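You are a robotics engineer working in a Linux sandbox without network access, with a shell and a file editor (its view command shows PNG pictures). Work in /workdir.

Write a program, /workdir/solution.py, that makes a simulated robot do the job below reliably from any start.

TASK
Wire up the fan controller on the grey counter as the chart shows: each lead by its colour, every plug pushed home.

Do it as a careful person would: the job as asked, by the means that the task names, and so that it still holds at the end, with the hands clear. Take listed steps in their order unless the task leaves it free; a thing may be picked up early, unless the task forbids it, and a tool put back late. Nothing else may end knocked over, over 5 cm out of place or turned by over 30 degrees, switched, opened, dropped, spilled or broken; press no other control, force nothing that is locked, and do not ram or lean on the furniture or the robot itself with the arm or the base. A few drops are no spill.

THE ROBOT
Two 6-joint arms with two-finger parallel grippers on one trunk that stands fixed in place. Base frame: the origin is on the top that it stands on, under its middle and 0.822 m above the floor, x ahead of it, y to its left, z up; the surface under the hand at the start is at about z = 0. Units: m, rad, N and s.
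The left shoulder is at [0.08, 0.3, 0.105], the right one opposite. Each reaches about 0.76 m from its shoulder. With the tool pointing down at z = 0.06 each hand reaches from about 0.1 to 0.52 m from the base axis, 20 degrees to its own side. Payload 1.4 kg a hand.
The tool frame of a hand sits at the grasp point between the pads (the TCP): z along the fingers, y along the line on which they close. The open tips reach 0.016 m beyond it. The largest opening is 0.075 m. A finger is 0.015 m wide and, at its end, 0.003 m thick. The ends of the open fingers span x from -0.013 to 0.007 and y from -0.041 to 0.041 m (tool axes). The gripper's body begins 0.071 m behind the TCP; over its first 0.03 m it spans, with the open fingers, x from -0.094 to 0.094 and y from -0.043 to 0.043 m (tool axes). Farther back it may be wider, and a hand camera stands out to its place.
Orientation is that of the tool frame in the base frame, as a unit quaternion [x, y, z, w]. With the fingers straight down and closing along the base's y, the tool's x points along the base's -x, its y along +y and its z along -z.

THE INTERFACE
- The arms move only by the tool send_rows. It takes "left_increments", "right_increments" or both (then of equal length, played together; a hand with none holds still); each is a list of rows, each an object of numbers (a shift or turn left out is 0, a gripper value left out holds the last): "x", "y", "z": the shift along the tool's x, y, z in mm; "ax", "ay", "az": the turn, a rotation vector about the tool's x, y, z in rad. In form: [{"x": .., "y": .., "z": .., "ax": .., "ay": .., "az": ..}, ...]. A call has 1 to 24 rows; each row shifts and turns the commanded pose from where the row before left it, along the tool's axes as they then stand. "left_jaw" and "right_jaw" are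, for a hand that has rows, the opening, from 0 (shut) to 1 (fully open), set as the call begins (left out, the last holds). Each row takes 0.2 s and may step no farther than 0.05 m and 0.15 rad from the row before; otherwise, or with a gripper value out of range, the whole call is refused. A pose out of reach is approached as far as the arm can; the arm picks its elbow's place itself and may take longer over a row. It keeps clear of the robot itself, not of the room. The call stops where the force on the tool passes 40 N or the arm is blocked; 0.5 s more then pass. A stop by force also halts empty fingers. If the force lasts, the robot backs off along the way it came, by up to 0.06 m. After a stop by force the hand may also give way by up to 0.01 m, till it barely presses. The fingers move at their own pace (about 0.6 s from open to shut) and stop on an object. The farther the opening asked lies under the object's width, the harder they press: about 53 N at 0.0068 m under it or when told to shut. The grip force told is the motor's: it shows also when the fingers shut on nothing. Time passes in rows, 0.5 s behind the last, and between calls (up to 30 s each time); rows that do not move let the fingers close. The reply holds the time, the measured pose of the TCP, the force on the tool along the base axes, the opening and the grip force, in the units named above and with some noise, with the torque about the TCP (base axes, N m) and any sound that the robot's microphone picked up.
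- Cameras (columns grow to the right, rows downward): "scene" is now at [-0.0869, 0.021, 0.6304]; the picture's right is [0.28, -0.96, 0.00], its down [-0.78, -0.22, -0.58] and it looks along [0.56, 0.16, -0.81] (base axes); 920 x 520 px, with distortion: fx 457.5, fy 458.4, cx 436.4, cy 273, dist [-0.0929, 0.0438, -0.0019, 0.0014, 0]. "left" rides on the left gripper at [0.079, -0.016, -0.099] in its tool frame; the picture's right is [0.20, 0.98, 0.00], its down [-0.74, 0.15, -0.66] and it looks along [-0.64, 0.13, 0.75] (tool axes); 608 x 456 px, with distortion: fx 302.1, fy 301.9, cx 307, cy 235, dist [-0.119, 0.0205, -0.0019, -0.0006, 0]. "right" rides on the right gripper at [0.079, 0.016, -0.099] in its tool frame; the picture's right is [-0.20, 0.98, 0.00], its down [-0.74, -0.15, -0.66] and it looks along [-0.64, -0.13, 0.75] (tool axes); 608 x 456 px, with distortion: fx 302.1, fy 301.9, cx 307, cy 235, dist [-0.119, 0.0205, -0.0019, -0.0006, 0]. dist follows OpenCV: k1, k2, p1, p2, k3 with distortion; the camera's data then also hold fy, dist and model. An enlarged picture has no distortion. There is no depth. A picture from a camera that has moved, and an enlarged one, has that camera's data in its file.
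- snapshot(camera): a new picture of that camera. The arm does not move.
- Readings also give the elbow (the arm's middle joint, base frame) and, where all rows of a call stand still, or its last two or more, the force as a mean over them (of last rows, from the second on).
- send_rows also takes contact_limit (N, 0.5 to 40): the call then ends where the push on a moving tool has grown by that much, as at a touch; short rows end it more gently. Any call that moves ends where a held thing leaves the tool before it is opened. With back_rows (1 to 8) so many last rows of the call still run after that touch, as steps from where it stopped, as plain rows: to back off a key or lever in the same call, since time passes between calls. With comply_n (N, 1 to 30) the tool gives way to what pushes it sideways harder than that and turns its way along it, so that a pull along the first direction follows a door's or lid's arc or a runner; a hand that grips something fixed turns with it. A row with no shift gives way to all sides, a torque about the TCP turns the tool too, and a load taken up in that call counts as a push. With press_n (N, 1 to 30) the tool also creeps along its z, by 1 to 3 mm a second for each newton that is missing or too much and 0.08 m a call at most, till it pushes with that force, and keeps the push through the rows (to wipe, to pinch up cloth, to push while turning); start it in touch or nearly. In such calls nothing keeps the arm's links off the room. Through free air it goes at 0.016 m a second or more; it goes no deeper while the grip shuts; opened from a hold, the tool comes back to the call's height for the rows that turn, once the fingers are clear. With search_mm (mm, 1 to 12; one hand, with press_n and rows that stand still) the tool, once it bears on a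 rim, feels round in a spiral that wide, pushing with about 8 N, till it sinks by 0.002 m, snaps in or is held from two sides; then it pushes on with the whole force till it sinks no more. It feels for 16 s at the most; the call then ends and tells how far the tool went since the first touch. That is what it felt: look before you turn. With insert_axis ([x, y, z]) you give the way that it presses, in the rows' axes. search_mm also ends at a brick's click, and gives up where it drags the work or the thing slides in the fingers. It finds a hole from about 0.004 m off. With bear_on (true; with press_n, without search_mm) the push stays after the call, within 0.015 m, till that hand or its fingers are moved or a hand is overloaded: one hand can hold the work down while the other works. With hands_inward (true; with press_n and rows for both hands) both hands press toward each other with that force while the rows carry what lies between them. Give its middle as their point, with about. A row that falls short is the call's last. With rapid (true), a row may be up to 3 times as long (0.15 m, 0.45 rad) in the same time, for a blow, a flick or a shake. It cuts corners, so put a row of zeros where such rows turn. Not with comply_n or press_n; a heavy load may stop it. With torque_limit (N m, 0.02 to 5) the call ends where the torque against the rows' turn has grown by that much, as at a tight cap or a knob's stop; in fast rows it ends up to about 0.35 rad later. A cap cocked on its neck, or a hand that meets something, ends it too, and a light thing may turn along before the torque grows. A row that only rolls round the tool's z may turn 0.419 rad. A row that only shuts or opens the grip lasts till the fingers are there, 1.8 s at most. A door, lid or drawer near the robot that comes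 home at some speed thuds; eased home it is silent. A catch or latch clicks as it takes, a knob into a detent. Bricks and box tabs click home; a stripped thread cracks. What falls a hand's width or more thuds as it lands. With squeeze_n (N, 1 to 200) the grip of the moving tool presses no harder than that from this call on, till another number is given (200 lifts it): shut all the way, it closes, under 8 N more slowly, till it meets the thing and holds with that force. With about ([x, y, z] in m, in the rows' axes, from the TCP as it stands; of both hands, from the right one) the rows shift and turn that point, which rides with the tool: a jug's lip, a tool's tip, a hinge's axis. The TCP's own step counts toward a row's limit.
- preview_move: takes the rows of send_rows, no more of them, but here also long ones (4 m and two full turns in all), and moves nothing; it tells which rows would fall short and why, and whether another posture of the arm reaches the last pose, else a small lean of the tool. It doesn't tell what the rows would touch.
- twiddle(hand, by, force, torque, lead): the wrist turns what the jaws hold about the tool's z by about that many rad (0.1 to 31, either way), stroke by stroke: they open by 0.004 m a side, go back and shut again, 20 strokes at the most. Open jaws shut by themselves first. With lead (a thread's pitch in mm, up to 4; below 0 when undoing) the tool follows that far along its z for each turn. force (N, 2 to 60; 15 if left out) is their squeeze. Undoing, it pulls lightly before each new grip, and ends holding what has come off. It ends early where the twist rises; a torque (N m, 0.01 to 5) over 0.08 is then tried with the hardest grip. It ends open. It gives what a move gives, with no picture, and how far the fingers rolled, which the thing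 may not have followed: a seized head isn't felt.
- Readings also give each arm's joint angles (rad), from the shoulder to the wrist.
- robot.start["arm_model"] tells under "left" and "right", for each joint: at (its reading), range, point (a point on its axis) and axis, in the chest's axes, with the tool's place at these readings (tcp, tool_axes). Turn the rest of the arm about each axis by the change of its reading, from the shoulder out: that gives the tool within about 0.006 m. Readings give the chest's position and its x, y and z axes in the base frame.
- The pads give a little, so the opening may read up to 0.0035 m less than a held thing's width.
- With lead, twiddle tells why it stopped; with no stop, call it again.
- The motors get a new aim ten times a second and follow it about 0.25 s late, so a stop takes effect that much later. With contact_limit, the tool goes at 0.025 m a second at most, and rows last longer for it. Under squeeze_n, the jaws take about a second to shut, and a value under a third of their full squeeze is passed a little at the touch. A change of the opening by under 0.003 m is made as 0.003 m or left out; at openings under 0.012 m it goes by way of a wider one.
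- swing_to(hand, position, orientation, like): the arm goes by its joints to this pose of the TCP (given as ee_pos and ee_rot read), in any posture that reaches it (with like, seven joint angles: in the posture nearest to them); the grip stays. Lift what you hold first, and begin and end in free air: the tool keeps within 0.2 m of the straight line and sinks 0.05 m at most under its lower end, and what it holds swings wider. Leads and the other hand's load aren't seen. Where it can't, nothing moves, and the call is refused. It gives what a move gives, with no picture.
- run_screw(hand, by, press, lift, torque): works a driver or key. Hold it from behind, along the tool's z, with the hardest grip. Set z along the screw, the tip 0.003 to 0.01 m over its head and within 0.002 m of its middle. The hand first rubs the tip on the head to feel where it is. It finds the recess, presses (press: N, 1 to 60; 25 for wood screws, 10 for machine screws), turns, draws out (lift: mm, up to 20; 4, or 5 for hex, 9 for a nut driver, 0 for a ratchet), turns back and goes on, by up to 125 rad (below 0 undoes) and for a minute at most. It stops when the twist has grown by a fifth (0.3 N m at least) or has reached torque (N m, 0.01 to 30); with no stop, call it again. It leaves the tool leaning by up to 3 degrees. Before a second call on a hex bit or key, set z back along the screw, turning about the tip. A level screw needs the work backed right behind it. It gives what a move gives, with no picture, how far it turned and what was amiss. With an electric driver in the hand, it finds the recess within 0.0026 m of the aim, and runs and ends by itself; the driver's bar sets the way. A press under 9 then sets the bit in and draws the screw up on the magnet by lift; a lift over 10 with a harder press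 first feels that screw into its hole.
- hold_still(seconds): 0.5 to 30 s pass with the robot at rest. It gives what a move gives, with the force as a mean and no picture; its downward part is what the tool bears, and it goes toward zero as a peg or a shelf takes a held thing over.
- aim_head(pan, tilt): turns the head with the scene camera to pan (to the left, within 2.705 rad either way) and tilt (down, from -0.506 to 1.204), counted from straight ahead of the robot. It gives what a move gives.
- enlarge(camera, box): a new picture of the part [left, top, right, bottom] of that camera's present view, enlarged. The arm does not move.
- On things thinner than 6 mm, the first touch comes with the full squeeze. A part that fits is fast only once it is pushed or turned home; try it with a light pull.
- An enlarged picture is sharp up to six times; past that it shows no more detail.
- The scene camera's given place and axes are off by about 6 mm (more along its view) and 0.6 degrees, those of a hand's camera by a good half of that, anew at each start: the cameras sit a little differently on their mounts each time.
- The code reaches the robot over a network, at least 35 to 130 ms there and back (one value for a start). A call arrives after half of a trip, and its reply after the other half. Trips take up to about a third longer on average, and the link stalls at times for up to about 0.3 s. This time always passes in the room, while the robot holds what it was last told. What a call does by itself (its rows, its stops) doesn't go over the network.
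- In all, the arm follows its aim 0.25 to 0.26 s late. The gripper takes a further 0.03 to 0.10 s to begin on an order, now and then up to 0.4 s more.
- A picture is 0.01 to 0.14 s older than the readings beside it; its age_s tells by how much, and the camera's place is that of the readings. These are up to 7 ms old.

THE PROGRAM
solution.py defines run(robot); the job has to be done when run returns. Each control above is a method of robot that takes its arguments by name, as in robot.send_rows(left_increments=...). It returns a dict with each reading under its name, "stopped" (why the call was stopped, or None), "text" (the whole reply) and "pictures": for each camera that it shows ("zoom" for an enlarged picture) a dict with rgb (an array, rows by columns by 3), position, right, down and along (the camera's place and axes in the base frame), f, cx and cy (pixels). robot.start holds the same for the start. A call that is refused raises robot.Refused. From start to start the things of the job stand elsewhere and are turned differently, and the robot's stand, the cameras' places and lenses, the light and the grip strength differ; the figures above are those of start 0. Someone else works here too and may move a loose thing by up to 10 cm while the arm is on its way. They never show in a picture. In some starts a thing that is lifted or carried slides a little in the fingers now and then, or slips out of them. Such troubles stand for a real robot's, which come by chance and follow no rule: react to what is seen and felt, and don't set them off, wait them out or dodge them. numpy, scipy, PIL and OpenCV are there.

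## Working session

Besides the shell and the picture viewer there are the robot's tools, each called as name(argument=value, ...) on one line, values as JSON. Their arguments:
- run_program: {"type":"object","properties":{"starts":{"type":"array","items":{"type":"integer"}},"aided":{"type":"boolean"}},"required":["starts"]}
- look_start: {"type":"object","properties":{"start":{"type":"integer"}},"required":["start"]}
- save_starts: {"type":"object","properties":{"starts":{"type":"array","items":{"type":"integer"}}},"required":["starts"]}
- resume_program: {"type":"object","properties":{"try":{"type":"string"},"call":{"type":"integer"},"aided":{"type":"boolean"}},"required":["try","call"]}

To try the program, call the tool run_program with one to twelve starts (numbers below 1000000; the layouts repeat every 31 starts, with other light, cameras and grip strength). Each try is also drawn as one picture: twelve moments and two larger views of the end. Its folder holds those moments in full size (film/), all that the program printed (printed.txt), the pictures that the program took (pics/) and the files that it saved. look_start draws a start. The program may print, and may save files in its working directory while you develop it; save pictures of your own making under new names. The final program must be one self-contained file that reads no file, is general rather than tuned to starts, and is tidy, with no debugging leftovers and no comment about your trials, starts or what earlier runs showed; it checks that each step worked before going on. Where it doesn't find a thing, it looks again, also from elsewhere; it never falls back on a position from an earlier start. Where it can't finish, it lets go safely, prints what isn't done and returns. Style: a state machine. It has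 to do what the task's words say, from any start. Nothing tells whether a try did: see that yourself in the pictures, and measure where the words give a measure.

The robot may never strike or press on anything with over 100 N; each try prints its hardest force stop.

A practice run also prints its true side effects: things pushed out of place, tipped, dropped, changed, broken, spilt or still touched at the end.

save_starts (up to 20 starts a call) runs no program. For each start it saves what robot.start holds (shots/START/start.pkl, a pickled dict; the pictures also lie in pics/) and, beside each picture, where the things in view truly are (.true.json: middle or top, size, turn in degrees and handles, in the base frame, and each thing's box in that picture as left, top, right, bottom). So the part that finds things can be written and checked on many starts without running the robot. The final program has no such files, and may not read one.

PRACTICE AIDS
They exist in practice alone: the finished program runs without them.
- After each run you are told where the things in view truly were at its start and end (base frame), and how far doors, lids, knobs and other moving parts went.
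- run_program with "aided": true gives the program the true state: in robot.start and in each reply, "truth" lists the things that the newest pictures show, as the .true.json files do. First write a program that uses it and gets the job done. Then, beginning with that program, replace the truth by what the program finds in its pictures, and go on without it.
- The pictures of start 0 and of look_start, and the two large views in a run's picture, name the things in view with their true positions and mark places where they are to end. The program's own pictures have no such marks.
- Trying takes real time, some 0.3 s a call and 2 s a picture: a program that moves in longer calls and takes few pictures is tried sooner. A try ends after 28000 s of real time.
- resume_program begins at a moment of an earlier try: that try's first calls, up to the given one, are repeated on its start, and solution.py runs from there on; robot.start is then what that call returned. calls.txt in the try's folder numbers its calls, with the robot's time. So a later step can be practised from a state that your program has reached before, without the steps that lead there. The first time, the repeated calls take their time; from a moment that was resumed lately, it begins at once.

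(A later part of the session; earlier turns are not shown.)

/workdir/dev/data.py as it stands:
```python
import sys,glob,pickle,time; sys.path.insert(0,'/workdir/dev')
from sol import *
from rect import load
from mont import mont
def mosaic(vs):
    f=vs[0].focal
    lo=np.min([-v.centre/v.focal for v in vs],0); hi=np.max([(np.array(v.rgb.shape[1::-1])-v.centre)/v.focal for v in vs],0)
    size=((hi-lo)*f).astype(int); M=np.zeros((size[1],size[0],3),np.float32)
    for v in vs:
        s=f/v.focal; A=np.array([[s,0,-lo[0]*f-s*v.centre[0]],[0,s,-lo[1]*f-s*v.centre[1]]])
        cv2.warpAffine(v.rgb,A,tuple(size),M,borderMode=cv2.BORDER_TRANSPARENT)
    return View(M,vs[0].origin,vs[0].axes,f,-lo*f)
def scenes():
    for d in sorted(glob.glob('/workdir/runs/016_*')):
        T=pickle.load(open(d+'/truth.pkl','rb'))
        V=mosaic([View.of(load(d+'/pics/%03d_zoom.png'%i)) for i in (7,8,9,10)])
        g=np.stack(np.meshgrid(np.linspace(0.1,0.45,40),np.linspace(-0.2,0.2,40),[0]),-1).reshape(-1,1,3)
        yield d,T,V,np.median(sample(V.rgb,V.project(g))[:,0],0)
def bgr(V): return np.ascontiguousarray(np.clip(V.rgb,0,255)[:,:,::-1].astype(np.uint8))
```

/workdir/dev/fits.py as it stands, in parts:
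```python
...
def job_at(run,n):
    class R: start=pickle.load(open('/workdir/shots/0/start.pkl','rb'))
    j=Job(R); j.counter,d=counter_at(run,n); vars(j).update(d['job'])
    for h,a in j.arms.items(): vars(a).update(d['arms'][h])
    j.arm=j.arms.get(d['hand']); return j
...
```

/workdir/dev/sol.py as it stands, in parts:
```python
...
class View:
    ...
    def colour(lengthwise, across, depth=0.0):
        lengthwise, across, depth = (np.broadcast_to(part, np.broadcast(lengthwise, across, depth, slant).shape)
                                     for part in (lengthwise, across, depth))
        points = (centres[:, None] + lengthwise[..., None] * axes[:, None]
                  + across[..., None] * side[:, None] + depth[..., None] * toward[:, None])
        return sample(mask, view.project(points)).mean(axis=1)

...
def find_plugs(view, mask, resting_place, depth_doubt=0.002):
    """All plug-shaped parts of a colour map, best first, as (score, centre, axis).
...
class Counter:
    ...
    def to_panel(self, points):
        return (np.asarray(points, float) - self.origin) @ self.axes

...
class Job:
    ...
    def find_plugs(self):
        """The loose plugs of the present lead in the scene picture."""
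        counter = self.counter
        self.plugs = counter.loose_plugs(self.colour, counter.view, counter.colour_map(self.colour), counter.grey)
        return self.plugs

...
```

```bash
cd /workdir && cat dev/parts/00_head.py dev/parts/30_arm.py
```

```text
"""Wires the fan controller: each plug is picked up, stood upright in the fingers and pushed into its socket."""
import re
from dataclasses import dataclass, replace
from itertools import permutations, product

import cv2
import numpy as np
from numpy.linalg import norm
from scipy.spatial.transform import Rotation

# The chart, in an order that keeps the finished arches of cable on the far side of the working arm.
WIRING = [("red", "controller POWER", "battery POWER"), ("blue", "controller FAN", "blower FAN"),
          ("white", "controller ALARM", "buzzer ALARM"), ("green", "controller MEAT", "hub MEAT"),
          ("yellow", "controller PIT", "hub PIT"), ("orange", "battery LIGHT", "grill LIGHT")]

# The leads: hue range in degrees, and the measures of their plugs.
HUES = {"red": (-14, 12), "orange": (17, 35), "yellow": (39, 76), "green": (115, 160), "blue": (205, 240)}
PIN_LENGTH = {"yellow": 0.014, "green": 0.014, "white": 0.014, "blue": 0.0095, "red": 0.0095, "orange": 0.0095}
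PIN_RADIUS = {"yellow": 0.00175, "green": 0.00175, "white": 0.00175, "blue": 0.00275, "red": 0.00275, "orange": 0.00275}
TAPER, TIP_SHARE = 0.0019, 0.55  # the length of a pin's tapered end, and what is left of its radius there
BODY, RADIUS, CORNER_RADIUS, CHAMFER = 0.028, 0.0056, 0.006, 0.00065
BOOT = [(-0.029, 0.0039), (-0.037, 0.0029)]  # two places along the boot, from the body's front, and its radii there
CABLE_RADIUS = 0.002
TETHER = 0.35  # how far from its seated end a lead's free plug may be taken

# The screwed-down devices, measured from the controller's middle socket: sockets (x, y), blocks (x0, x1, y0, y1, top).
RING_RADIUS, TOP = 0.0095, 0.040
SOCKETS = {
    "controller PIT": (0, 0.1), "controller MEAT": (0, 0.05), "controller ALARM": (0, 0),
    "controller FAN": (0, -0.05), "controller POWER": (0, -0.1),
    "hub PIT": (0.1825, 0.249), "hub MEAT": (0.1825, 0.193), "buzzer ALARM": (0.1825, 0.0705),
    "blower FAN": (0.1825, -0.0595), "battery POWER": (0.1825, -0.1915), "battery LIGHT": (0.1825, -0.2475),
    "grill LIGHT": (0.1825, -0.369)}
CASES = np.array([(-0.034, 0.075, -0.124, 0.124, TOP), (0.149, 0.222, 0.162, 0.279, TOP),
                  (0.149, 0.222, 0.033, 0.107, TOP), (0.149, 0.222, -0.099, -0.018, TOP),
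                  (0.149, 0.222, -0.278, -0.160, TOP), (0.149, 0.222, -0.405, -0.331, TOP)])
TABS = np.array([(0.008, 0.032, -0.146, 0.146, 0.005), (0.173, 0.198, -0.427, 0.301, 0.005)])
BACKDROP = np.array([(0.230, 0.290, 0.239, 0.259, 0.135), (0.230, 0.290, 0.183, 0.203, 0.135),  # probes
                     (0.222, 0.262, 0.048, 0.092, 0.07), (0.222, 0.295, -0.138, -0.020, 0.045),  # beacon, blower
                     (0.220, 0.290, -0.379, -0.359, 0.14), (0.265, 0.325, -0.397, -0.341, 0.135),  # lamp
                     (0.285, 0.400, -0.300, 0.220, 0.50)])  # chart

# The robot: links, joint ranges, and what stands on the counter (base frame).
SIDE = {"left": 1, "right": -1}
UPPER_ARM, FOREARM, FOREARM_BEND, WRIST, HAND = 0.264, 0.2522, 0.2403, 0.074, np.array([0.044, 0.0, 0.166])
JOINT_LOW = np.array([-2.58, -1.535, 0.55, -1.535, -1.535, -2.059])
JOINT_HIGH = np.array([2.58, 2.059, 3.054, 1.535, 1.535, 2.059])
WRIST_STIFFNESS = np.array([13.0, 11.0, 9.0])
JOINT_LAG = np.array([2.0, 5.0, 4.0, 9.0, 9.0, 8.0]) / 1000  # how far friction leaves a joint behind its command
PARK = {"left": np.array([1.45, 0.25, 1.1, 1.3, 0.0, 0.0]), "right": np.array([-0.9, -0.2, 1.5, 1.4, 0.0, 0.0])}
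ROBOT_FEET = np.array([(0.0, 0.125, 0.24, 0.36, 0.165), (0.0, 0.125, -0.36, -0.24, 0.165),
                       (0.02, 0.10, 0.20, 0.40, 0.02), (0.02, 0.10, -0.40, -0.20, 0.02),
                       (-0.10, 0.07, -0.07, 0.07, 0.70)])

# The hand (tool frame): edges of an open finger, balls (x, y, z, radius) that fill a finger and the rest.
FINGER_EDGES = np.array([
    [[0.0045, 0.0373, 0.0158], [-0.0036, 0.0373, 0.0159]], [[-0.0033, 0.0373, 0.0164], [-0.0134, 0.0375, 0.0061]],
    [[0.0072, 0.0368, 0.0152], [0.0070, 0.0387, -0.0199]], [[0.0072, 0.0402, 0.0144], [0.0069, 0.0442, -0.0069]]])
FINGER_ENDS = np.array(list(product((-0.013, 0.007), (-0.012, 0.012), (0.016,))))  # their corners as they come down round a plug
FINGER_BALLS = np.vstack([[(0.001, 0.002, 0.011, 0.004), (0.001, 0.004, -0.020, 0.006), (-0.003, 0.012, -0.050, 0.012)],
                          np.linspace((-0.012, 0.002, 0.001, 0.004), (-0.086, 0.008, -0.068, 0.006), 7)])
HAND_BALLS = np.array([(x, y, -0.092, 0.02) for x in (-0.074, -0.044, -0.012) for y in (-0.023, 0.023)]
                      + [(-0.044, 0, -0.13, 0.04), (-0.044, 0, -0.18, 0.04), (0.04, 0, -0.11, 0.02),
                         (0.088, -0.012, -0.11, 0.02), (0.088, 0.012, -0.11, 0.02)])
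PINCH = np.array([0.001, 0.0, 0.011])  # where the pads hold a plug
REACH = 0.0215  # how far the plug's body is to stand out from there
FULL_OPENING, PICK_OPENING = 0.075, 0.020
LIGHT_GRIP, CABLE_GRIP, FIRM_GRIP = 6, 20, 200
LOOKOUT_HEIGHT = 0.18
TOUCH_FORCE, ENTRY_FORCE, HOME_FORCE, GREATEST_FORCE = 4.5, 11, 15, 27
PICK_ANGLES = np.radians([35, 46, 57, 66, 76, 88])  # between the fingers and a plug as it is taken
PICK_TILT = 0.6  # tilted farther, the fingers' backs meet the counter
PICK_ROLLS, LAY_TILTS = (0, 0.25, -0.25), np.radians([0, 15, -15, 30, -30])
INSERT_TILTS = np.radians(np.arange(11, 37, 3))
STEEPEST_TILT, EASY_LEAN, GREATEST_LEAN = np.radians([40, 34, 60])
PIVOT = np.array([-0.005, 0.0, 0.011])  # about where the rear end of its body lies, on which it turns in a light grip
GREATEST_SWING, PART_SWING, LAST_LEAN = np.radians([48, 35, 15])  # a longer swing is made in parts, or the soft arm overshoots
WALL_SLIDE = 0.003  # how far the tip is drawn up the wall in a swing

# How far off a held plug may be from the expected reach, offset, side, angle and slew.
DOUBT_TAKEN = np.array([0.005, 0.004, 0.001, 0.18, 0.025])
DOUBT_FIRM = np.array([0.0007, 0.0007, 0.001, 0.03, 0.025])
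DOUBT_SLIPPED = np.array([0.007, 0.005, 0.001, 0.60, 0.025])

# How far off a socket's ring may be from where it is expected: across the view, along it and in lean.
RING_SOUGHT, RING_NEARED, RING_KNOWN = (0.026, 0.015, 0.14), (0.007, 0.006, 0.04), (0.007, 0.002, 0.012)

UP = np.array([0.0, 0.0, 1.0])


class Setback(Exception):
    """A step did not work; the job goes on from a fresh look."""


def unit(vectors):
    return vectors / np.maximum(norm(vectors, axis=-1, keepdims=True), 1e-12)


def ramp(values, zero, one):
    return np.clip((values - zero) / (one - zero), 0, 1)


def wrap(angle):
    return (angle + np.pi) % (2 * np.pi) - np.pi


def lattice(*values):
    """Every combination of these values, one to a row."""
    return np.stack(np.meshgrid(*values), axis=-1).reshape(-1, len(values))


def bearing(vector):
    return np.arctan2(vector[1], vector[0])


def direction(heading, rise=0.0):
    return np.stack([np.cos(heading) * np.cos(rise), np.sin(heading) * np.cos(rise), np.sin(rise) + 0 * heading], axis=-1)


# --------------------------------------------------------------------------- the arms

def enlarge(robot, camera, box):
    reply = robot.enlarge(camera=camera, box=[int(round(edge)) for edge in box])
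    return View.of(reply["pictures"]["zoom"])


def mosaic(robot, camera, low, high):
    """The part of a camera's view between two corners, taken in four enlargements."""
    size = (high - low) * 0.51
    return stitch([enlarge(robot, camera, [*corner, *(corner + size)]) for corner in product(*zip(low, high - size))])


class Arm:
    """One arm: its readings, the pose that it was last told, and its hand camera."""

    def __init__(self, robot, hand):
        self.robot, self.hand = robot, hand
        self.heard = ""
        self.read(robot.start)
        self.told = self.place, self.axes
        picture = robot.start["pictures"][hand]
        lens = View.of(picture)
        self.lens = View(lens.rgb, (lens.origin - self.place) @ self.axes, lens.axes @ self.axes, lens.focal, lens.centre)
        self.grey = None
        self.offsets = []  # places as the scene camera gave them, and how far off this hand found them
        self.parked = False

    def read(self, reply):
        hand, side = self.hand, SIDE[self.hand]
        self.place = np.array(reply[hand + "_ee_pos"], float)
        self.axes = Rotation.from_quat(reply[hand + "_ee_rot"]).as_matrix()
        self.force = np.array(reply[hand + "_wrist_force"], float)
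        self.opening = reply[hand + "_gripper_width"]
        angles = reply[hand + "_joint angles"]
        self.joints = np.array([-side * angles[0], angles[1], angles[3], angles[4],
                                -side * (angles[5] - np.pi / 2), -side * angles[6]])
        self.stopped = reply.get("stopped")
        self.heard += "".join(line for line in reply.get("text", "").splitlines() if line.startswith("heard"))

    @property
    def posture(self):
        """The joint angles that the arm was last told."""
        joints = inverse(self.hand, *self.told, -0.5)
        return self.joints if joints is None else joints

    def play(self, poses, step, rest=0, opening=None, **options):
        """Leads the tool along straight lines through poses; False if it was stopped or fell short."""
        if opening is not None:
            options[self.hand + "_jaw"] = opening / FULL_OPENING
        path = [self.told]
        for place, axes in poses:
            start, start_axes = path[-1]
            turn = Rotation.from_matrix(start_axes.T @ axes).as_rotvec()
            count = int(np.ceil(max(norm(place - start) / step, norm(turn) / 0.14)))
            path += [(start + (place - start) * part, start_axes @ Rotation.from_rotvec(turn * part).as_matrix())
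                     for part in np.arange(1, count + 1) / max(count, 1)]
        path += path[-1:] * rest
        return all(self.send(path[first:first + 25], options) for first in range(0, len(path) - 1, 24))

    def send(self, path, options):
        rows = [dict(zip(("x", "y", "z", "ax", "ay", "az"), map(float, [
            *(end[0] - start[0]) @ start[1] * 1000, *Rotation.from_matrix(start[1].T @ end[1]).as_rotvec()])))
                for start, end in zip(path, path[1:])]
        reply = self.robot.send_rows(**{self.hand + "_increments": rows}, **options)
        self.read(reply)
        self.told, self.parked = path[-1], False
        if "out of reach" in reply["text"]:
            self.told = self.place, self.axes
            return False
        if self.stopped:
            named = re.search(r"stopped in row (\d+)", reply["text"])
            row = max(int(named[1]), 1) if named else len(rows)
            (start, _), (end, axes) = path[row - 1:row + 1]
            line = unit(end - start)
            self.told = end + line * (line @ (self.place - end)), axes
        return not self.stopped

    def shift(self, offset, turn=np.eye(3), step=0.02, **options):
        """Shifts and turns the told pose (base axes)."""
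        return self.play([(self.told[0] + offset, turn @ self.told[1])], step, **options)

    def rise(self, height, step=0.01):
        """Lifts the tool; the hand swings outward where the wrist could not follow otherwise."""
        return self.follow([at_height(self.hand, self.posture, self.told[0][2] + height)], step)

    def where(self, point):
        """Where the readings put a point of the tool."""
        return self.place + self.axes @ point

    def steer(self, point, goal, turn=np.eye(3), step=0.004):
        """Takes a point of the tool from where the readings put it to a goal."""
        return self.shift(goal - self.place - turn @ self.axes @ point, turn, step, rest=1)

    def lower(self, place):
        """Lowers the tool toward a place in short steps; False if it comes to bear on something."""
        resting, way = self.force[2], place - self.place
        count = int(np.ceil(norm(way) / 0.004))
        for _ in range(count):
            if not self.shift(way / count) or self.force[2] - resting > TOUCH_FORCE:
                return False
        return True

    def grip(self, opening, **options):
        self.play([], 1, rest=4, opening=opening, **options)

    def follow(self, postures, step=0.03, **options):
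        """Goes through postures along straight lines of the joints."""
        poses = []
        for start, end in zip([self.posture, *postures], postures):
            for count in range(1, 200):
                leg = [forward(self.hand, start + (end - start) * part / count) for part in range(count + 1)]
                if all(norm(a[0] - b[0]) < step and np.trace(a[1].T @ b[1]) > 1 + 2 * np.cos(0.13)
                       for a, b in zip(leg, leg[1:])):
                    break
            poses += leg[1:]
        return self.play(poses, step, **options)

    def solve(self, place, axes):
        joints = inverse(self.hand, place, axes, -0.05)
        if joints is None:
            raise Setback("the place is out of reach")
        return joints

    def settle(self, offset, turn=np.eye(3)):
        """Shifts and turns the tool finely: each joint arrives as if the hand sank, so that it always lags alike."""
        place, axes = self.told[0] + offset, turn @ self.told[1]
        joints = self.solve(place, axes)
        rising = self.solve(place + 0.006 * UP, axes) - joints
        run_up = np.where(rising < -1e-6, -1, 1) * np.maximum(abs(rising), 2.5 * JOINT_LAG)
        return self.follow([joints + run_up, joints], step=0.004, rest=2)

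    def bear(self, place, axes, point, force):
        """Goes toward a pose with the soft wrist braced for a downward push of a point of the tool."""
        joints = self.solve(place, axes)
        joints[3:] -= force * jacobian(self.hand, joints, point)[2, 3:] / WRIST_STIFFNESS
        return self.follow([joints], step=0.003, rest=1)

    def own_place(self, place):
        """Where this arm's readings will put a place that the scene camera gave."""
        weights = [1 / (0.05 ** 2 + norm(place - seen) ** 2) for seen, _ in self.offsets]
        return place + sum(weight * offset for weight, (_, offset) in zip(weights, self.offsets)) / (5 + sum(weights))

    def holds_plug(self):
        return 0.0075 < self.opening < 0.0135

    def look(self, point, width):
        """An enlargement round a point (tool frame), that many of the camera's pixels wide; a view in the tool frame."""
        size = np.array(self.lens.rgb.shape[1::-1], float)
        half = size * min(width / size[0], 1) / 2
        middle = np.clip(self.lens.project(point), half, size - half)
        view = enlarge(self.robot, self.hand, [*(middle - half), *(middle + half)])
        return View(view.rgb, self.lens.origin, self.lens.axes, view.focal, view.centre)

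    def in_base(self, view, axes):
        return View(view.rgb, self.place + axes @ view.origin, view.axes @ axes.T, view.focal, view.centre)

    def look_at(self, point, width):
        return self.in_base(self.look((point - self.place) @ self.axes, width), self.axes)

    def look_round(self):
        """All that the hand camera sees, in the base frame."""
        view = mosaic(self.robot, self.hand, np.zeros(2), np.array(self.lens.rgb.shape[1::-1]))
        return self.in_base(View(view.rgb, self.lens.origin, self.lens.axes, view.focal, view.centre), self.axes)

    def calibrate(self):
        """Finds the hand camera's true place and the counter's colour in it, over three backgrounds."""
        side, views, greys = SIDE[self.hand], [], []
        for x, y in ((0.30, 0.28), (0.27, 0.26), (0.24, 0.24), (0.27, 0.20), (0.30, 0.16)):
            place, axes = np.array([x, y * side, 0.13]), tool_axes(-side * 1.9, 0.15)
            self.follow([self.solve(place, axes)], opening=FULL_OPENING)
            views.append(self.look(PINCH, 270))
            greys.append(np.median(views[-1].rgb[:150].reshape(-1, 3), axis=0))
            if len(views) >= 2:
                origin, score = fit_hand_camera(views)
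                if score > 0.55:
                    self.lens.origin = origin
                    break
        self.grey = np.median(greys, axis=0)


class Stroke:
    """A straight push of a pin's tip, down from where the arm stands, in steps of two millimetres."""

    def __init__(self, arm, tip, gap):
        self.arm, self.tip, self.travel = arm, tip, gap - 0.001
        (self.start, self.axes), self.resting = arm.told, arm.force[2]
        self.force, self.touched, arm.heard = 0, False, ""

    @property
    def snapped(self):
        return "snap" in self.arm.heard

    def advance(self, steps, limit):
        """Goes on by that many steps at most; True if the force has reached its limit. A snap lowers the limit."""
        for _ in range(steps):
            self.travel += 0.002
            self.arm.bear(self.start - self.travel * UP, self.axes, self.tip, (self.force + 3) * self.touched)
            self.force = self.arm.force[2] - self.resting
            self.touched |= self.force > TOUCH_FORCE
            if self.arm.stopped or self.force > min(limit, HOME_FORCE if self.snapped else limit):
                return True
        return False

    def ease(self):
        """Takes the load off and leaves the pin where it is."""
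        self.arm.bear(self.start - (self.travel - 0.0005 * self.force) * UP, self.axes, self.tip, 0)
```

```bash
cd /workdir && cat dev/parts/40_world.py; cat dev/full.py; cat dev/dbg.py
```

```text
# --------------------------------------------------------------------------- the counter

@dataclass
class Grip:
    """A hand's way to take a plug: tilted along it, rolled round it, the pin toward the camera's side unless flipped."""
    hand: str
    tilt: float
    roll: float = 0.0
    flipped: bool = False


class Plug:
    """A loose plug: the middle of its body, where its pin points and how far that dips."""
    radius, pinch = RADIUS, REACH - BODY / 2

    def __init__(self, centre, axis, score=1.0):
        self.centre, self.heading, self.score = centre, bearing(axis), score
        self.dip = np.arcsin(-axis[2]) if axis[2] < -0.42 else 0.0
        self.axis = direction(self.heading, -self.dip)

    def grasp(self, grip):
        """The tool pose that takes it, with the fingers' ends down on what it lies on."""
        axes = tool_axes(self.heading + np.pi * grip.flipped, grip.tilt)
        axes = Rotation.from_rotvec(grip.roll * direction(self.heading)).as_matrix() @ axes
        pinch = self.centre - self.axis * (0 if grip.flipped else self.pinch)
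        lowest = ((FINGER_ENDS - PINCH) @ axes[2]).min()
        return pinch - axes @ PINCH - (0 if self.dip else lowest + self.radius) * UP, axes


class Cable(Plug):
    """A straight piece of a lead's cable, by which a plug that the fingers cannot get round is drawn into the open."""
    radius, pinch = CABLE_RADIUS, 0

    def carried(self, plug, rest):
        """Where it goes as that plug goes to rest."""
        turn = about(2, rest.heading - plug.heading)
        centre = rest.centre + turn @ (self.centre - plug.centre)
        return Cable(np.array([*centre[:2], self.radius]), turn @ self.axis)


class Counter:
    """What the scene camera knows: the devices, the seated plugs and the loose leads."""

    def __init__(self, robot):
        self.robot = robot
        self.origin = self.axes = self.view = self.grey = self.lens = None
        self.fixed_colours, self.maps, self.seated = {}, {}, {}

    def to_base(self, points):
        return self.origin + np.asarray(points, float) @ self.axes.T

    def to_panel(self, points):
        return (np.asarray(points, float) - self.origin) @ self.axes

    def socket(self, name):
        return self.to_base([*SOCKETS[name], TOP])

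    def walls(self):
        """Points along the upper edges of the cases, each with the direction into its wall."""
        for x0, x1, y0, y1, top in CASES:
            for x in np.linspace(x0 + 0.019, x1 - 0.019, 3):
                yield self.to_base([x, y0, top]), self.axes[:, 1]
                yield self.to_base([x, y1, top]), -self.axes[:, 1]
            for y in np.linspace(y0 + 0.019, y1 - 0.019, int((y1 - y0) / 0.024)):
                yield self.to_base([x1, y, top]), -self.axes[:, 0]

    def aim(self, pan, tilt):
        self.robot.aim_head(pan=pan, tilt=tilt)
        self.lens = View.of(self.robot.snapshot(camera="scene")["pictures"]["scene"])

    def photograph(self):
        """Takes a sharp picture of the working area."""
        corners = self.lens.project([[0.05, 0.62, 0], [0.6, 0.62, TOP], [0.6, -0.36, TOP], [0.05, -0.25, 0]])
        low, high = np.maximum(corners.min(axis=0), 0), np.minimum(corners.max(axis=0), self.lens.rgb.shape[1::-1])
        self.view = mosaic(self.robot, "scene", low, high)
        bare = lattice(np.linspace(0.1, 0.45, 40), np.linspace(-0.2, 0.2, 40), [0])
        self.grey = np.median(sample(self.view.rgb, self.view.project(bare)), axis=0)
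        self.maps = {}

    def find_devices(self):
        self.photograph()
        place, turn, score = fit_panel(self.view)
        if score < 0.45:
            return False
        self.origin, self.axes = np.array([*place, 0]), about(2, turn)
        devices = self.cover(np.vstack([CASES, TABS, BACKDROP]), 0.004)
        for colour in PIN_LENGTH:
            fixed = (devices & (self.view.colour_map(colour, self.grey) > 0.3)).astype(np.uint8)
            for hand, radius in (("left", 0.04), ("right", 0.06)) if colour == "white" else ():
                for point in link_points(hand, PARK[hand]):
                    cv2.circle(fixed, self.view.project(point).astype(int).tolist(), int(radius * self.view.scale(point)), 1, -1)
            self.fixed_colours[colour] = cv2.dilate(fixed, np.ones((3, 3), np.uint8)) > 0
        return True

    def cover(self, blocks, margin):
        """The pixels of the scene picture that show these blocks."""
        image = np.zeros(self.view.rgb.shape[:2], np.uint8)
        for x0, x1, y0, y1, top in blocks:
            corners = list(product((x0 - margin, x1 + margin), (y0 - margin, y1 + margin), (0, top + margin)))
            cv2.fillConvexPoly(image, cv2.convexHull(self.view.project(self.to_base(corners)).astype(np.int32)), 1)
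        return image > 0

    def colour_map(self, colour):
        if colour not in self.maps:
            self.maps[colour] = self.view.colour_map(colour, self.grey) * ~self.fixed_colours[colour]
        return self.maps[colour]

    def resting_place(self, view, pixel):
        """Where the sight line through a pixel first comes within a plug's radius of the counter or a case."""
        points = np.array([view.at_height(pixel, height) for height in np.linspace(TOP + 0.006, 0.006, 21)])
        meets = block_distance(self.to_panel(points), CASES) < 0.0062
        point = points[meets.argmax() if meets.any() else -1]
        on_counter = 0 < point[0] < self.origin[0] + 0.27 and -0.45 < point[1] < 0.68
        return point if on_counter and block_distance(point, ROBOT_FEET) > 0 else None

    def sight_margin(self, camera, points):
        """How far the lines from a camera to these points on the counter pass from the upper edges of the cases."""
        rays = camera - points
        return block_distance(self.to_panel(points + rays * (TOP - 0.002 - points[..., 2:]) / rays[..., 2:]), CASES)

    def in_sight(self, points):
        """Which of these points on the counter the scene camera sees past the cases and the parked arms."""
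        links = np.vstack([link_points(hand, PARK[hand]) for hand in SIDE]) - self.view.origin
        passing = norm(np.cross(unit(points - self.view.origin)[:, None], links), axis=2).min(axis=1)
        return (passing > 0.055) & (self.sight_margin(self.view.origin, points) > 0.02)

    def in_the_open(self, plug):
        """Whether a plug lies well in front of the controller, where no arch will hang and no case is in the way."""
        return self.to_panel(plug.centre)[0] < -0.075

    def loose_plugs(self, colour, view, mask, grey):
        """The plugs of that colour that are in no socket, judged by their outline and their edges; the likeliest first."""
        standing = [view.project(self.socket(name) + BODY / 2 * UP)
                    for name, seated in self.seated.items() if seated == colour]
        plugs = []
        for outline, centre, axis in find_plugs(view, mask, lambda pixel: self.resting_place(view, pixel))[:6]:
            if all(norm(view.project(centre) - pixel) > 0.024 * view.scale(centre) for pixel in standing):
                part = view.around(centre, int(0.06 * view.scale(centre)))
                centre, axis, score = fit_loose_plug(part, part.colour_map(colour, grey, True), colour,
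                                                     centre, axis, 0.006, 0.3, 0.003)
                plugs.append(Plug(centre, axis, (outline + score) / 2))
        plugs.sort(key=lambda plug: -plug.score)
        return [plug for plug in plugs[:3] if plug.score > max(plugs[0].score - 0.15, 0.62)]

    def cable(self, colour):
        """The pieces of that lead's cable that lie on the open counter."""
        pieces = find_cable(self.view, self.colour_map(colour), self.to_base([-0.05, 0, 0]), 0.5)
        return [Cable(centre, axis) for centre, axis in pieces
                if (place := self.resting_place(self.view, self.view.project(centre))) is not None and place[2] < 0.008]

    def looks_empty(self, name):
        """Whether a socket that had its plug shows its dark hole in its bright ring again, with no plug over it."""
        middles = self.socket(name) + lattice(*[np.linspace(-0.004, 0.004, 9)] * 2, [0])
        rings = ring_points(middles, np.zeros((len(middles), 2)), 0.006, 16)
        holes, rings = (sample(self.view.rgb, self.view.project(points)) for points in (middles, rings))
        body = self.view.project(self.socket(name) + lattice([0], [-0.002, 0.002], np.linspace(0.01, 0.025, 6)))
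        return ((rings.min(axis=(1, 2)) / (holes.max(axis=1) + 10)).max() > 1.55
                and sample(self.colour_map(self.seated[name]), body).mean() < 0.4)

    def clutter(self, colours):
        """A function that gives the distance of points on the counter from the nearest of these leads."""
        xs, ys = np.arange(-0.05, 0.65, 0.002), np.arange(-0.5, 0.75, 0.002)
        pixels = self.view.project(np.stack(np.broadcast_arrays(xs[:, None], ys, 0.003), axis=-1))
        leads = sample(np.max([self.colour_map(colour) for colour in colours], axis=0), pixels) > 0.6
        distance = cv2.distanceTransform((~leads).astype(np.uint8), cv2.DIST_L2, 3) * 0.002
        return lambda points: sample(distance, (points[:, 1::-1] - [ys[0], xs[0]]) / 0.002)

    def clearance(self, place, axes, opening=PICK_OPENING, tip=PINCH):
        """The distance of the hand, and of the tip of what it holds, from devices, seated plugs and the robot's feet."""
        centres, radii = hand_balls(place, axes, opening)
        centres, radii = np.vstack([centres, place + axes @ tip]), np.append(radii, 0.002)
        standing = [(x - 0.006, x + 0.006, y - 0.006, y + 0.006, TOP + 0.045) for x, y in map(SOCKETS.get, self.seated)]
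        distance = np.minimum(block_distance(self.to_panel(centres), np.vstack([CASES, BACKDROP, *standing])),
                              block_distance(centres, ROBOT_FEET))
        return (distance - radii).min()

    def arch_distance(self, points, finishing=None):
        """How far points are from the upright planes in which the finished leads arch, and one that is being finished."""
        distance = np.ones(len(points))
        for _, *ends in WIRING:
            if set(ends) <= {*self.seated, finishing}:
                start, end = (self.socket(name)[:2] for name in ends)
                part = np.clip((points[:, :2] - start) @ (end - start) / norm(end - start) ** 2, 0, 1)
                distance = np.minimum(distance, norm(points[:, :2] - start - part[:, None] * (end - start), axis=1))
        return distance

    def intrusion(self, place, axes, finishing=None):
        """How much of the hand (0 to 1) is among those arches; a lead that is pushed over stays bent."""
        centres, radii = hand_balls(place, axes, PICK_OPENING)
        return ramp(self.arch_distance(centres, finishing) - radii, 0.05, 0).mean()

    def route(self, hand, start, end, tip):
        """Postures from one to another, round the front of the finished leads and as low as clears everything."""
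        def cost(corners):
            poses = [forward(hand, joints) for joints in steps_through(corners, 8)]
            return sum(norm(place - before[0]) * (1 + 15 * self.intrusion(place, axes))
                       for before, (place, axes) in zip(poses, poses[1:]))

        front = [self.to_base([-0.13, y, 0.1]) for y in (-0.24, -0.1, 0.04, 0.18)]
        options = [[start, *(moved(hand, start + (end - start) * (index + 1) / (count + 1), place)
                             for index, place in enumerate(places)), end]
                   for count in range(3) for places in permutations(front, count)]
        level = steps_through(min((way for way in options if all(joints is not None for joints in way)), key=cost), 6)
        lowest = min(forward(hand, joints)[0][2] for joints in (start, end))
        for height in np.linspace(max(lowest, 0.08), 0.2, 6):
            way = [at_height(hand, joints, height) for joints in level]
            if all(self.clearance(*forward(hand, joints), tip=tip) > 0.025 for joints in way[1:-1]):
                break
        return [*way, end]
import sys; sys.path.insert(0,'/workdir/dev')
import dbg,sol
def run(robot): dbg.main(robot,shots=('release',),stop=lambda j,n:sum(j.attempts.values())>=45 and n=='survey')
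"""dev-only tracing: wraps sol's functions, writes log.txt and overlay jpgs into the run folder."""
import time; T0=time.time()
import sys,os,pickle,functools,traceback; sys.path.insert(0,'/workdir/dev')
import numpy as np, cv2, sol
from sol import *
np.set_printoptions(precision=1,suppress=True,linewidth=200)
class G: n=0; calls=0; t=0; job=None; log=None; truth=None; state=''; shots=True; stop=None
def L(*a): print('%4d %4.0f %4.0f'%(G.calls,G.t,time.time()-T0),*a,file=G.log,flush=True)
def mm(v): return np.round(np.asarray(v)*1000,1)
def bgr(V): return np.ascontiguousarray(np.clip(V.rgb,0,255)[:,:,::-1].astype(np.uint8))
def save(im,tag):
    G.n+=1; os.makedirs('dbg',exist_ok=True); cv2.imwrite('dbg/%04d_%s.jpg'%(G.calls,tag),im,[1,88])
def ln(im,a,b,c=(255,0,255)): cv2.line(im,tuple((a*16).astype(int)),tuple((b*16).astype(int)),c,1,cv2.LINE_AA,4)
class Proxy:
    def __init__(s,r): s._r=r; s.start=r.start; s.Refused=r.Refused
    def __getattr__(s,k):
        f=getattr(s._r,k)
        def g(**a):
            rep=f(**a); G.calls+=1; G.t=rep.get('time',G.t)
            if 'truth' in rep: G.truth=rep['truth']
            if k in('send_rows','swing_to'):
                h=a.get('hand') or ('left' if 'left_increments' in a else 'right')
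                ex=[l[:150] for l in rep['text'].split('\n') if not l.startswith(('stops so far','left_','right_','chest','head pan','time','left joints','right joints'))]
                o={x:(round(v,3) if isinstance(v,float) else v) for x,v in a.items() if not x.endswith('ments') and x not in('hand','position','orientation','like')}
                L('     .',k[:5],h[0],len(a.get(h+'_increments',[])),o or '','p',mm(rep[h+'_ee_pos']),'F',np.array(rep[h+'_wrist_force']),'w',mm(rep[h+'_gripper_width']),ex or '')
            return rep
        return g
def hook(obj,name,after):
    f=getattr(obj,name)
    @functools.wraps(f)
    def g(*a,**k):
        r=f(*a,**k); after(r,*a,**k); return r
    setattr(obj,name,g)
def desc(p): return (round(float(p.score),2),mm(p.centre).round().astype(int).tolist(),int(np.degrees(p.heading)),int(np.degrees(p.dip)))
def arrow(im,view,p):
    u=view.project([p.centre-p.axis*BODY/2,p.centre+p.axis*BODY/2]).astype(int); cv2.arrowedLine(im,tuple(u[0]),tuple(u[1]),(255,0,255),1,tipLength=0.2); cv2.putText(im,'%.2f'%p.score,tuple(u[1]+[15,0]),0,0.6,(255,0,255),2)
def a_loose(r,c,colour,view,*a,**k):
    im=bgr(view)
    for p in r[:4]: arrow(im,view,p)
    L('  plugs',colour,[desc(p) for p in r[:3]]); save(im,'scene')
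def a_fit(r,view,mask,colour,*a,**k):
    if G.state in('survey','search'): return
    dump('loose',view,a,r); p=Plug(*r); im=bgr(view); arrow(im,view,p); L('  seen',desc(p),'rise %d'%np.degrees(np.arcsin(r[1][2])),'moved',mm(r[0]-a[0])); save(im,'find')
def dump(tag,view,*a):
    os.makedirs('fits',exist_ok=True); pickle.dump((cv2.imencode('.jpg',bgr(view),[1,96])[1],view.origin,view.axes,view.focal,view.centre,G.job.arm.grey,G.job.colour,a),open('fits/%04d_%s.pkl'%(G.calls,tag),'wb'))
def a_held(r,view,mask,colour,*a,**k):
    dump('held',view,a,r); p,s=r[:2]; im=bgr(view); fr,ax=held_pose(p[None])
    A,B=[c[0] for c in ridge_points(view,*held_pose(p[None]),p[5:],(0,BODY))]
    for a,b in [*zip(A,B),*zip(A,A[1:]),*zip(B,B[1:])]: ln(im,a,b)
    cv2.circle(im,tuple(view.project(fr[0]+ax[0]*PIN_LENGTH[colour]).astype(int)),2,(0,255,0),-1)
    L('  held %.2f'%s,mm(p[:3]),np.degrees([*p[3:5],wrap(6*p[5])/6])); G.im=im; G.imcall=G.calls; save(im,'held')
def a_ring(r,view,guess,*a,**k):
    dump('ring',view,(guess,*a[:2]),r); c,n,s=r[:3]; im=G.im if G.imcall==G.calls else bgr(view); j=G.job
    for u in view.project(ring_points(c[None],n[None,:2]/n[2],a[0]))[0]: cv2.circle(im,tuple((u*16).astype(int)),14,(0,0,255),-1,cv2.LINE_AA,4)
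    R=turn_between(n,UP); L('  ring %.2f'%s,'moved',mm(R@(c-j.arm.place)+j.arm.place-guess),'to_hole',mm(R@(c-j.arm.place-j.axes@j.held.tip)),'plug',np.degrees(-(R@j.axes@j.held.axis)[:2])); save(im,'held')
def a_sock(r,j,*a,**k):
    if G.state in('enter','push'): L('  sunk',mm(j.sunk),'F %.1f'%j.stroke.force,'travel',mm(j.stroke.travel),'snap'*j.stroke.snapped)
hook(Job,'sight_socket',a_sock)
def a_cable(r,view,mask,middle,reach):
    if G.state!='tug': return
    im=bgr(view)
    for c,a in r: ln(im,*view.project([c-0.005*a,c+0.005*a]))
    cv2.circle(im,tuple(view.project(middle).astype(int)),5,(0,255,0),1); L('  cable',[mm(c-middle).round().tolist()[:2] for c,a in r[:4]]); save(im,'find')
hook(sol,'find_cable',a_cable)
def a_steer(r,arm,point,*a,**k):
    if G.state=='swing': L('  lead',mm((arm.told[0]+arm.told[1]@point-arm.where(point))@np.column_stack([G.job.fixture[1],UP])))
hook(Arm,'steer',a_steer)
def a_cal(r,views): L('  camera',mm(r[0]),round(r[1],2))
def a_panel(r,view): L('  panel',mm(r[0]),np.degrees(r[1]).round(1),round(r[2],2))
hook(Counter,'loose_plugs',a_loose); hook(sol,'fit_loose_plug',a_fit); hook(sol,'fit_held_plug',a_held); hook(sol,'fit_ring',a_ring); hook(sol,'fit_hand_camera',a_cal); hook(sol,'fit_panel',a_panel)
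class Stop(Exception): pass
def state(name):
    f=getattr(Job,name)
    @functools.wraps(f)
    def g(s):
        G.job=s; G.state=name
        if s.counter.origin is not None:
            snap(s,name)
            if G.stop and G.stop(s,name): raise Stop()
        L('==',name,s.colour,s.socket,s.arm.hand if s.arm else '',*(['at',mm(s.plan.plug.centre).round(),'cost %.2f tilt %d roll %d flip %d'%(s.plan.cost,np.degrees(s.plan.grip.tilt),np.degrees(s.plan.grip.roll),s.plan.grip.flipped),(mm(s.plan.rest.centre),int(np.degrees(s.plan.rest.heading))) if s.plan.rest else ''] if name in('pick','tug') else []))
        try: r=f(s)
        except Exception as e:
            L('!!',type(e).__name__,e); raise
        finally:
            if G.shots and name in G.shots: save(bgr(View.of(s.robot.snapshot(camera='scene')['pictures']['scene'])),'after_'+name)
        return r
    setattr(Job,name,g)
for n in 'prepare survey pick lay_down carry back_off stand swing aim enter withdraw push release recover finish tug inspect nudge reseat search clear_away confirm sweep'.split():
    if hasattr(Job,n): state(n)
def snap(s,name):
    os.makedirs('st',exist_ok=True); c=s.counter
    if getattr(G,'viewid',None)!=id(c.view) and c.view is not None:
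        G.viewid=id(c.view); G.viewfile=os.path.abspath('st/view%d.pkl'%G.calls); v=c.view
        pickle.dump(((cv2.imencode('.jpg',bgr(v),[1,95])[1],v.origin,v.axes,v.focal,v.centre),{k:(np.packbits(v),v.shape) for k,v in c.fixed_colours.items()}),open(G.viewfile,'wb'))
    def lite(v): return View(np.zeros(v.rgb.shape[:2]+(0,),np.uint8),v.origin,v.axes,v.focal,v.centre) if isinstance(v,View) else v
    pickle.dump(dict(calls=G.calls,state=name,hand=s.arm.hand if s.arm else None,view=getattr(G,'viewfile',None),arms={h:{k:lite(v) for k,v in vars(a).items() if k!='robot'} for h,a in s.arms.items()},
        counter={k:lite(v) for k,v in vars(c).items() if k not in('robot','view','maps','fixed_colours')},
        job={k:v for k,v in vars(s).items() if k not in('arms','robot','counter','arm','stroke') and not callable(v)},stroke=s.stroke and {k:v for k,v in vars(s.stroke).items() if k!='arm'}),open('st/%d.pkl'%G.calls,'wb'))
def load_job(robot,resume=None,shots=(),stop=None):
    G.log=open('log.txt','w'); G.shots=shots; G.stop=stop; job=Job.__new__(Job); robot=Proxy(robot)
    if resume:
        run,n=resume; import glob; d=pickle.load(open(glob.glob('/workdir/runs/%s/st/%d.pkl'%(run,n))[0],'rb')); G.calls=d['calls']
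        robot.start=dict(robot.start); robot.start['pictures']=pickle.load(open('/workdir/shots/0/start.pkl','rb'))['pictures']
    job.__init__(robot); G.job=job
    if resume:
        for h,a in job.arms.items(): vars(a).update(d['arms'][h])
        vars(job.counter).update(d['counter']); vars(job).update(d['job']); job.arm=job.arms.get(d.get('hand'))
        if d.get('stroke'): job.stroke=Stroke.__new__(Stroke); vars(job.stroke).update(d['stroke'],arm=job.arm)
        if d.get('view'):
            (j,*cam),fixed=pickle.load(open(d['view'],'rb')); job.counter.view=View(cv2.imdecode(j,1)[:,:,::-1].astype(np.float32),*cam)
        else: fixed=d.get('fixed',{})
        job.counter.fixed_colours={k:np.unpackbits(v)[:s[0]*s[1]].reshape(s)>0 for k,(v,s) in fixed.items()}
        job.prepare=getattr(job,d.get('state','survey'))
    return job
def main(robot,shots=(),stop=None,resume=None):
    job=load_job(robot,resume,shots,stop)
    try: job.run()
    except Stop: print('dev stop')
    except Exception: print(traceback.format_exc()[-1200:])
    print('calls',G.calls,'time',G.t)
def shot(job,tag,point=None,width=200):
    if point is None: V=View.of(job.robot.snapshot(camera='scene')['pictures']['scene'])
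    else:
        u=job.counter.lens.project(point); V=enlarge(job.robot,'scene',[u[0]-width/2,u[1]-width*.375,u[0]+width/2,u[1]+width*.375])
    save(bgr(V),tag)
```

```bash
cd /workdir && cat /tmp/q31.py; cat dev/sum.sh; cat dev/ed.py; ls runs | tail -20; sed -n 253,263p dev/parts/50_job.py
```

```text
import sys,time; sys.path.insert(0,'/workdir/dev')
from fits import *
from multiprocessing import Pool
def one(s):
    j=job_at('058_start%d'%s,20); c=j.counter; j.tries=[]; j.clearings=4; j.use=lambda a:None; out=[str(s)]; t=time.time()
    r=j.clear_away(); out.append('  clear %s %s %s %ds'%(j.colour,(c.to_panel(j.plan.plug.centre)*1000).round()[:2],pd(j.plan),time.time()-t))
    for j.colour,j.socket,j.other_end in WIRING:
        t=time.time(); j.tries=[]; j.seating=j.seating_grips(); ps=j.find_plugs()
        if len(ps)<2: out.append('  %s only %d'%(j.colour,len(ps))); continue
        pairs=ps[:2],ps[1::-1]; good=[p for p,o in pairs if j.leaves_well(p,o)]
        if good: out.append('  %s direct %d'%(j.colour,len(good)))
        else:
            pl=sorted([q for pair in pairs for q in j.spread_plans(*pair)],key=lambda q:q.cost)
            out.append('  %s spread %s %s %ds'%(j.colour,[(p.centre[:2]*1000).round().astype(int).tolist() for p in ps[:2]],pl and ((pl[0].plug.centre[:2]*1000).round(),pd(pl[0])),time.time()-t))
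    return '\n'.join(out)
with Pool(2) as p: print('\n'.join(p.map(one,(94,95,97,113,115,119))))
#!/bin/sh
# one line per attempt: sum.sh RUN [from to]
R=$(ls -d /workdir/runs/$1 | tail -1)
awk -v a=${2:-0} -v b=${3:-99999} '$1>=a && $1<=b' $R/log.txt | python3 -c "
import sys,re
prev='';out='';held=''
for l in sys.stdin:
    w=l.split(); n=w[0]
    if re.search(r'  held \d',l): m=re.findall(r'-?[\d.]+',l.split('held')[1]); held='%.0f/%.0f/%.0f'%(float(m[1]),float(m[2]),float(m[4]))
    if '== pick' in l or '== tug' in l:
        m=re.search(r'(?:pick|tug) (\w+) (\w+) (\w+) (\w+) at \[(.*?)\] cost ([-\d.]+) tilt (\S+) roll (\S+) flip (\d)(.*)',l); p=[int(float(v)) for v in m[5].split()]
        rest=re.findall(r'-?\d+',m[10].replace('.',' '))
        out+='\n%s %s %s.%s %s (%d,%d) c%s t%s%s%s%s'%(n,m[1][:3],m[2][:3],m[3][:3],m[4][0].upper(),p[0],p[1],m[6],m[7],' r'+m[8] if m[8]!='0' else '',' F'*int(m[9]),' ->(%s,%s)@%s'%(rest[0],rest[1],rest[3]) if rest else '')+' TUG'*('== tug' in l)
    elif '== stand' in l: out+=' '+held
    elif '== withdraw' in l: out+=' w'
    elif '== carry' in l: out+=' c'
    elif '== search' in l: out+='\n%s search'%n
    elif '== release' in l: out+=' OK'
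    elif '!!' in l: out+=' !'+l.split('!!')[1].replace('Setback','').replace(' the ',' ').strip()[:32]
    elif 'stopped in row' in l and 'force' in l: out+=' [stop%s]'%n
print(out)"
H,K,V,A,W,J=['/workdir/dev/parts/'+n for n in ('00_head.py','10_kin.py','20_vision.py','30_arm.py','40_world.py','50_job.py')]; D='/workdir/dev/dbg.py'
def sub(f,a,b,n=1):
    s=open(f).read(); assert s.count(a)>=1,(f,a); open(f,'w').write(s.replace(a,b) if n==0 else s.replace(a,b,n))
def between(f,a,b,new):
    s=open(f).read(); i=s.index(a); j=s.index(b,i); open(f,'w').write(s[:i]+new+s[j:])
057_start1
057_start10
057_start11
057_start13
057_start18
057_start4
057_start7
057_start9
058_start113
058_start115
058_start119
058_start94
058_start95
058_start97
059_start1
059_start11
059_start113
059_start18
059_start7
059_start9
    def tug_plans(self, plug=None):
        """Ways to draw a plug into the open by its cable; an unseen one is taken to be far from the seated end."""
        counter, options = self.counter, []
        clutter = counter.clutter([colour for colour in PIN_LENGTH if colour != self.colour])
        for cable in counter.cable(self.colour):
            behind = (plug.centre - cable.centre) @ plug.axis if plug else 1
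            away = (norm(cable.centre - plug.centre + 0.03 * plug.axis) if plug
                    else max(0.3 - norm(cable.centre - counter.socket(self.other_end)), 0) / 2)
            if behind > 0.026 and away < 0.13:
                cost = 7 * away + 0.5 * ramp(clutter(cable.centre[None])[0], 0.02, 0.008)
                options += [(cost + self.effort(cable, grip := Grip(hand, tilt, 0, flipped)), cable, grip)
```

```bash
cd /workdir && cat dev/fits.py | head -60; cat > /tmp/q36.py <<'E'
import sys,time; sys.path.insert(0,'/workdir/dev')
from fits import *
from multiprocessing import Pool
def one(s):
    j=job_at('058_start%d'%s,20); c=j.counter; out=[str(s)]
    for j.colour,j.socket,j.other_end in WIRING:
        ps=j.find_plugs(); out.append('%s %s'%(j.colour[:3],[((c.to_panel(p.centre)*1000).round().astype(int)[:2].tolist(),int(np.degrees(p.heading))) for p in ps[:2]]))
    return ' '.join(out)
with Pool(2) as p: print('\n'.join(p.map(one,(94,95,97,113,115,119))))
E
python /tmp/q36.py; for s in 94 95 119; do sh dev/sum.sh 058_start$s | grep ora; done
```

```text
import sys; sys.path.insert(0,'/workdir/dev')
from data import *
np.set_printoptions(precision=2,suppress=True,linewidth=200)
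def fit(run,n,tag='held'):
    f=glob.glob('/workdir/runs/%s/fits/%04d_%s.pkl'%(run,n,tag))[0]; return fitf(f)
def fitf(f):
    j,o,a,fo,c,grey,colour,(args,r)=pickle.load(open(f,'rb'))
    return View(cv2.imdecode(j,1)[:,:,::-1].astype(np.float32),o,a,fo,c),grey,colour,args,r
def draw(view,p,colour):
    im=bgr(view)
    A,B=[c[0] for c in ridge_points(view,*held_pose(p[None]),p[5:],(0,BODY))]
    for a,b in [*zip(A,B),*zip(A,A[1:]),*zip(B,B[1:])]: cv2.line(im,tuple((a*16).astype(int)),tuple((b*16).astype(int)),(255,0,255),1,cv2.LINE_AA,4)
    return im
def pic(run,call):
    d=sorted(glob.glob('/workdir/runs/%s'%run))[-1]
    ks=[int(l.split()[0]) for l in open(d+'/calls.txt') if l.split()[-1]=='enlarge']
    fs=sorted(glob.glob(d+'/pics/*_zoom.png'),key=lambda f:int(f.split('/')[-1].split('_')[0]))
    return View.of(load(fs[ks.index(call)-len(ks)]))
class Un(pickle.Unpickler):
    def find_class(s,m,n): return type(n,(),{}) if m in('__main__','dbg') else super().find_class(m,n)
def counter_at(run,n):
    d=Un(open(glob.glob('/workdir/runs/%s/st/%d.pkl'%(run,n))[0],'rb')).load(); c=Counter(None); vars(c).update(d['counter'])
    (j,*cam),fixed=pickle.load(open(d['view'],'rb')); c.view=View(cv2.imdecode(j,1)[:,:,::-1].astype(np.float32),*cam)
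    c.fixed_colours={k:np.unpackbits(v)[:s[0]*s[1]].reshape(s)>0 for k,(v,s) in fixed.items()}; c.maps={}
    return c,d
def crop(V,p,half=70):
    u=np.maximum(V.project(p).astype(int)-half,0); return View(V.rgb[u[1]:u[1]+2*half,u[0]:u[0]+2*half],V.origin,V.axes,V.focal,V.centre-u)
def job_at(run,n):
    class R: start=pickle.load(open('/workdir/shots/0/start.pkl','rb'))
    j=Job(R); j.counter,d=counter_at(run,n); vars(j).update(d['job'])
    for h,a in j.arms.items(): vars(a).update(d['arms'][h])
    j.arm=j.arms.get(d['hand']); return j
def pd(p): return '%.2f %s t%d r%d f%d %s'%(p.cost,p.grip.hand,np.degrees(p.grip.tilt),np.degrees(p.grip.roll),p.grip.flipped,(list((p.rest.centre[:2]*1000).round().astype(int).tolist()),int(np.degrees(p.rest.heading))) if p.rest else '')
94 red [([-80, -132], -106), ([-120, -120], -106)] blu [([-154, 229], -85), ([-110, 233], -85)] whi [([65, -224], 45), ([111, -249], 47)] gre [([-164, -104], 103), ([-207, -113], 102)] yel [([61, 251], -64), ([20, 233], -64)] ora [([-45, -212], 77), ([-2, -226], 77)]
95 red [([-119, -97], -103), ([-163, -87], -103)] blu [([-104, 189], -85), ([-149, 186], -85)] whi [([105, -272], 72), ([65, -257], 68)] gre [([-113, -182], 79), ([-68, -188], 81)] yel [([48, 177], -66), ([89, 194], -66)] ora [([-37, -266], 115), ([2, -240], 121)]
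97 red [([-76, -133], -110), ([-118, -118], -111)] blu [([-138, 153], -92), ([-181, 156], -92)] whi [([111, -256], 86), ([69, -254], 83)] gre [([-223, -105], 85), ([-179, -108], 84)] yel [([38, 239], -113), ([80, 223], -113)] ora [([-22, -247], 92), ([23, -247], 92)]
113 red [([-184, -61], -63), ([-144, -42], -64)] blu [([-180, 72], -116), ([-219, 91], -116)] whi [([110, -166], 89), ([72, -174], 91)] gre [([-112, -180], 100), ([-67, -173], 100)] yel [([62, 203], -84), ([15, 199], -87)] ora [([25, -219], 93), ([-20, -220], 92)]
115 red [([-97, 19], -93), ([-140, 22], -95)] blu [([-79, 196], -62), ([-118, 177], -62)] whi [([102, -228], 93), ([59, -234], 94)] gre [([-212, -148], 81), ([-169, -153], 81)] yel [([54, 252], -107), ([96, 239], -107)] ora [([-45, -217], 96), ([-1, -213], 96)]
119 red [([-192, -20], -113), ([-152, -37], -112)] blu [([-66, 183], -87), ([-110, 176], -81)] whi [([113, -196], 66), ([73, -180], 65)] gre [([-176, -213], 103), ([-129, -214], 108)] yel [([51, 211], -92), ([91, 207], -91)] ora [([-60, -199], 73), ([-12, -203], 75)]
1115 ora bat.LIG R (338,-97) c1.19 t-29 F ->(275,-100)@119
1147 ora bat.LIG R (276,-93) c1.28 t32 20/-8/55 !plug has left fingers
1194 ora bat.LIG R (309,-92) c0.83 t32 20/-5/57 23/-6/26 c OK
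1269 ora gri.LIG R (506,-187) c2.64 t-14 ->(400,-200)@-149 !fingers do not get down round pl
1295 ora gri.LIG R (505,-187) c3.27 t-14 ->(400,-200)@-149 !fingers do not get down round pl
1322 ora gri.LIG R (505,-187) c3.70 t-29 ->(400,-200)@-149 !fingers do not get down round pl
1354 ora gri.LIG R (562,-197) c2.56 t-29 r-14 F ->(450,-275)@-75 !plug is not where it was
1364 ora gri.LIG R (506,-187) c4.23 t-14 ->(400,-200)@-149 !fingers do not get down round pl
1392 ora gri.LIG R (566,-198) c3.44 t-29 F ->(450,-275)@-75
1394 ora gri.LIG R (566,-198) c2.97 t-29 F ->(450,-275)@-75 !plug is not where it was
1435 ora gri.LIG R (539,-146) c4.26 t-14 r14 F ->(450,-275)@-75
1437 ora gri.LIG R (540,-120) c1.48 t-31 13/4/35 c OK
1481 ora bat.LIG R (499,-192) c3.71 t-14 ->(350,-225)@-165
1483 ora bat.LIG R (499,-192) c2.05 t-12 [stop1488] !hand cannot get to lead
1495 ora bat.LIG R (501,-193) c4.20 t-14 ->(350,-225)@-165
1497 ora bat.LIG R (501,-193) c2.49 t-13 [stop1502] !hand cannot get to lead
1509 ora bat.LIG R (500,-193) c4.55 t-14 ->(350,-225)@-165
1511 ora bat.LIG R (500,-193) c2.88 t-13 [stop1516] !hand cannot get to lead
1523 ora bat.LIG R (501,-193) c4.99 t-14 ->(350,-225)@-165
1525 ora bat.LIG R (501,-193) c3.30 t-13 [stop1530] !hand cannot get to lead
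1551 ora bat.LIG R (492,-194) c3.13 t-14 ->(350,-225)@-165
1582 ora bat.LIG R (373,-229) c0.69 t13
1584 ora bat.LIG R (373,-229) c1.12 t0 ->(350,-225)@-149
1616 ora bat.LIG R (365,-229) c1.10 t13 22/-2/72 24/-5/42 c OK
1271 ora bat.LIG R (252,99) c1.40 t0 F ->(175,100)@150
1305 ora bat.LIG R (174,105) c0.98 t23 18/-5/64 21/-6/17 c !socket is out of reach with this
1371 ora bat.LIG R (414,-241) c0.62 t32 23/-6/53 24/-5/36 c OK
1444 ora gri.LIG R (349,13) c1.45 t13 20/-4/79 23/-5/35 c OK
1104 ora bat.LIG L (267,-72) c1.43 t0 ->(175,-100)@180
1140 ora bat.LIG R (178,-99) c0.74 t32 21/-3/54 24/-6/15 c OK
1218 ora gri.LIG R (286,-54) c0.83 t23 22/-3/64 24/-5/36 24/-6/24 c OK
```

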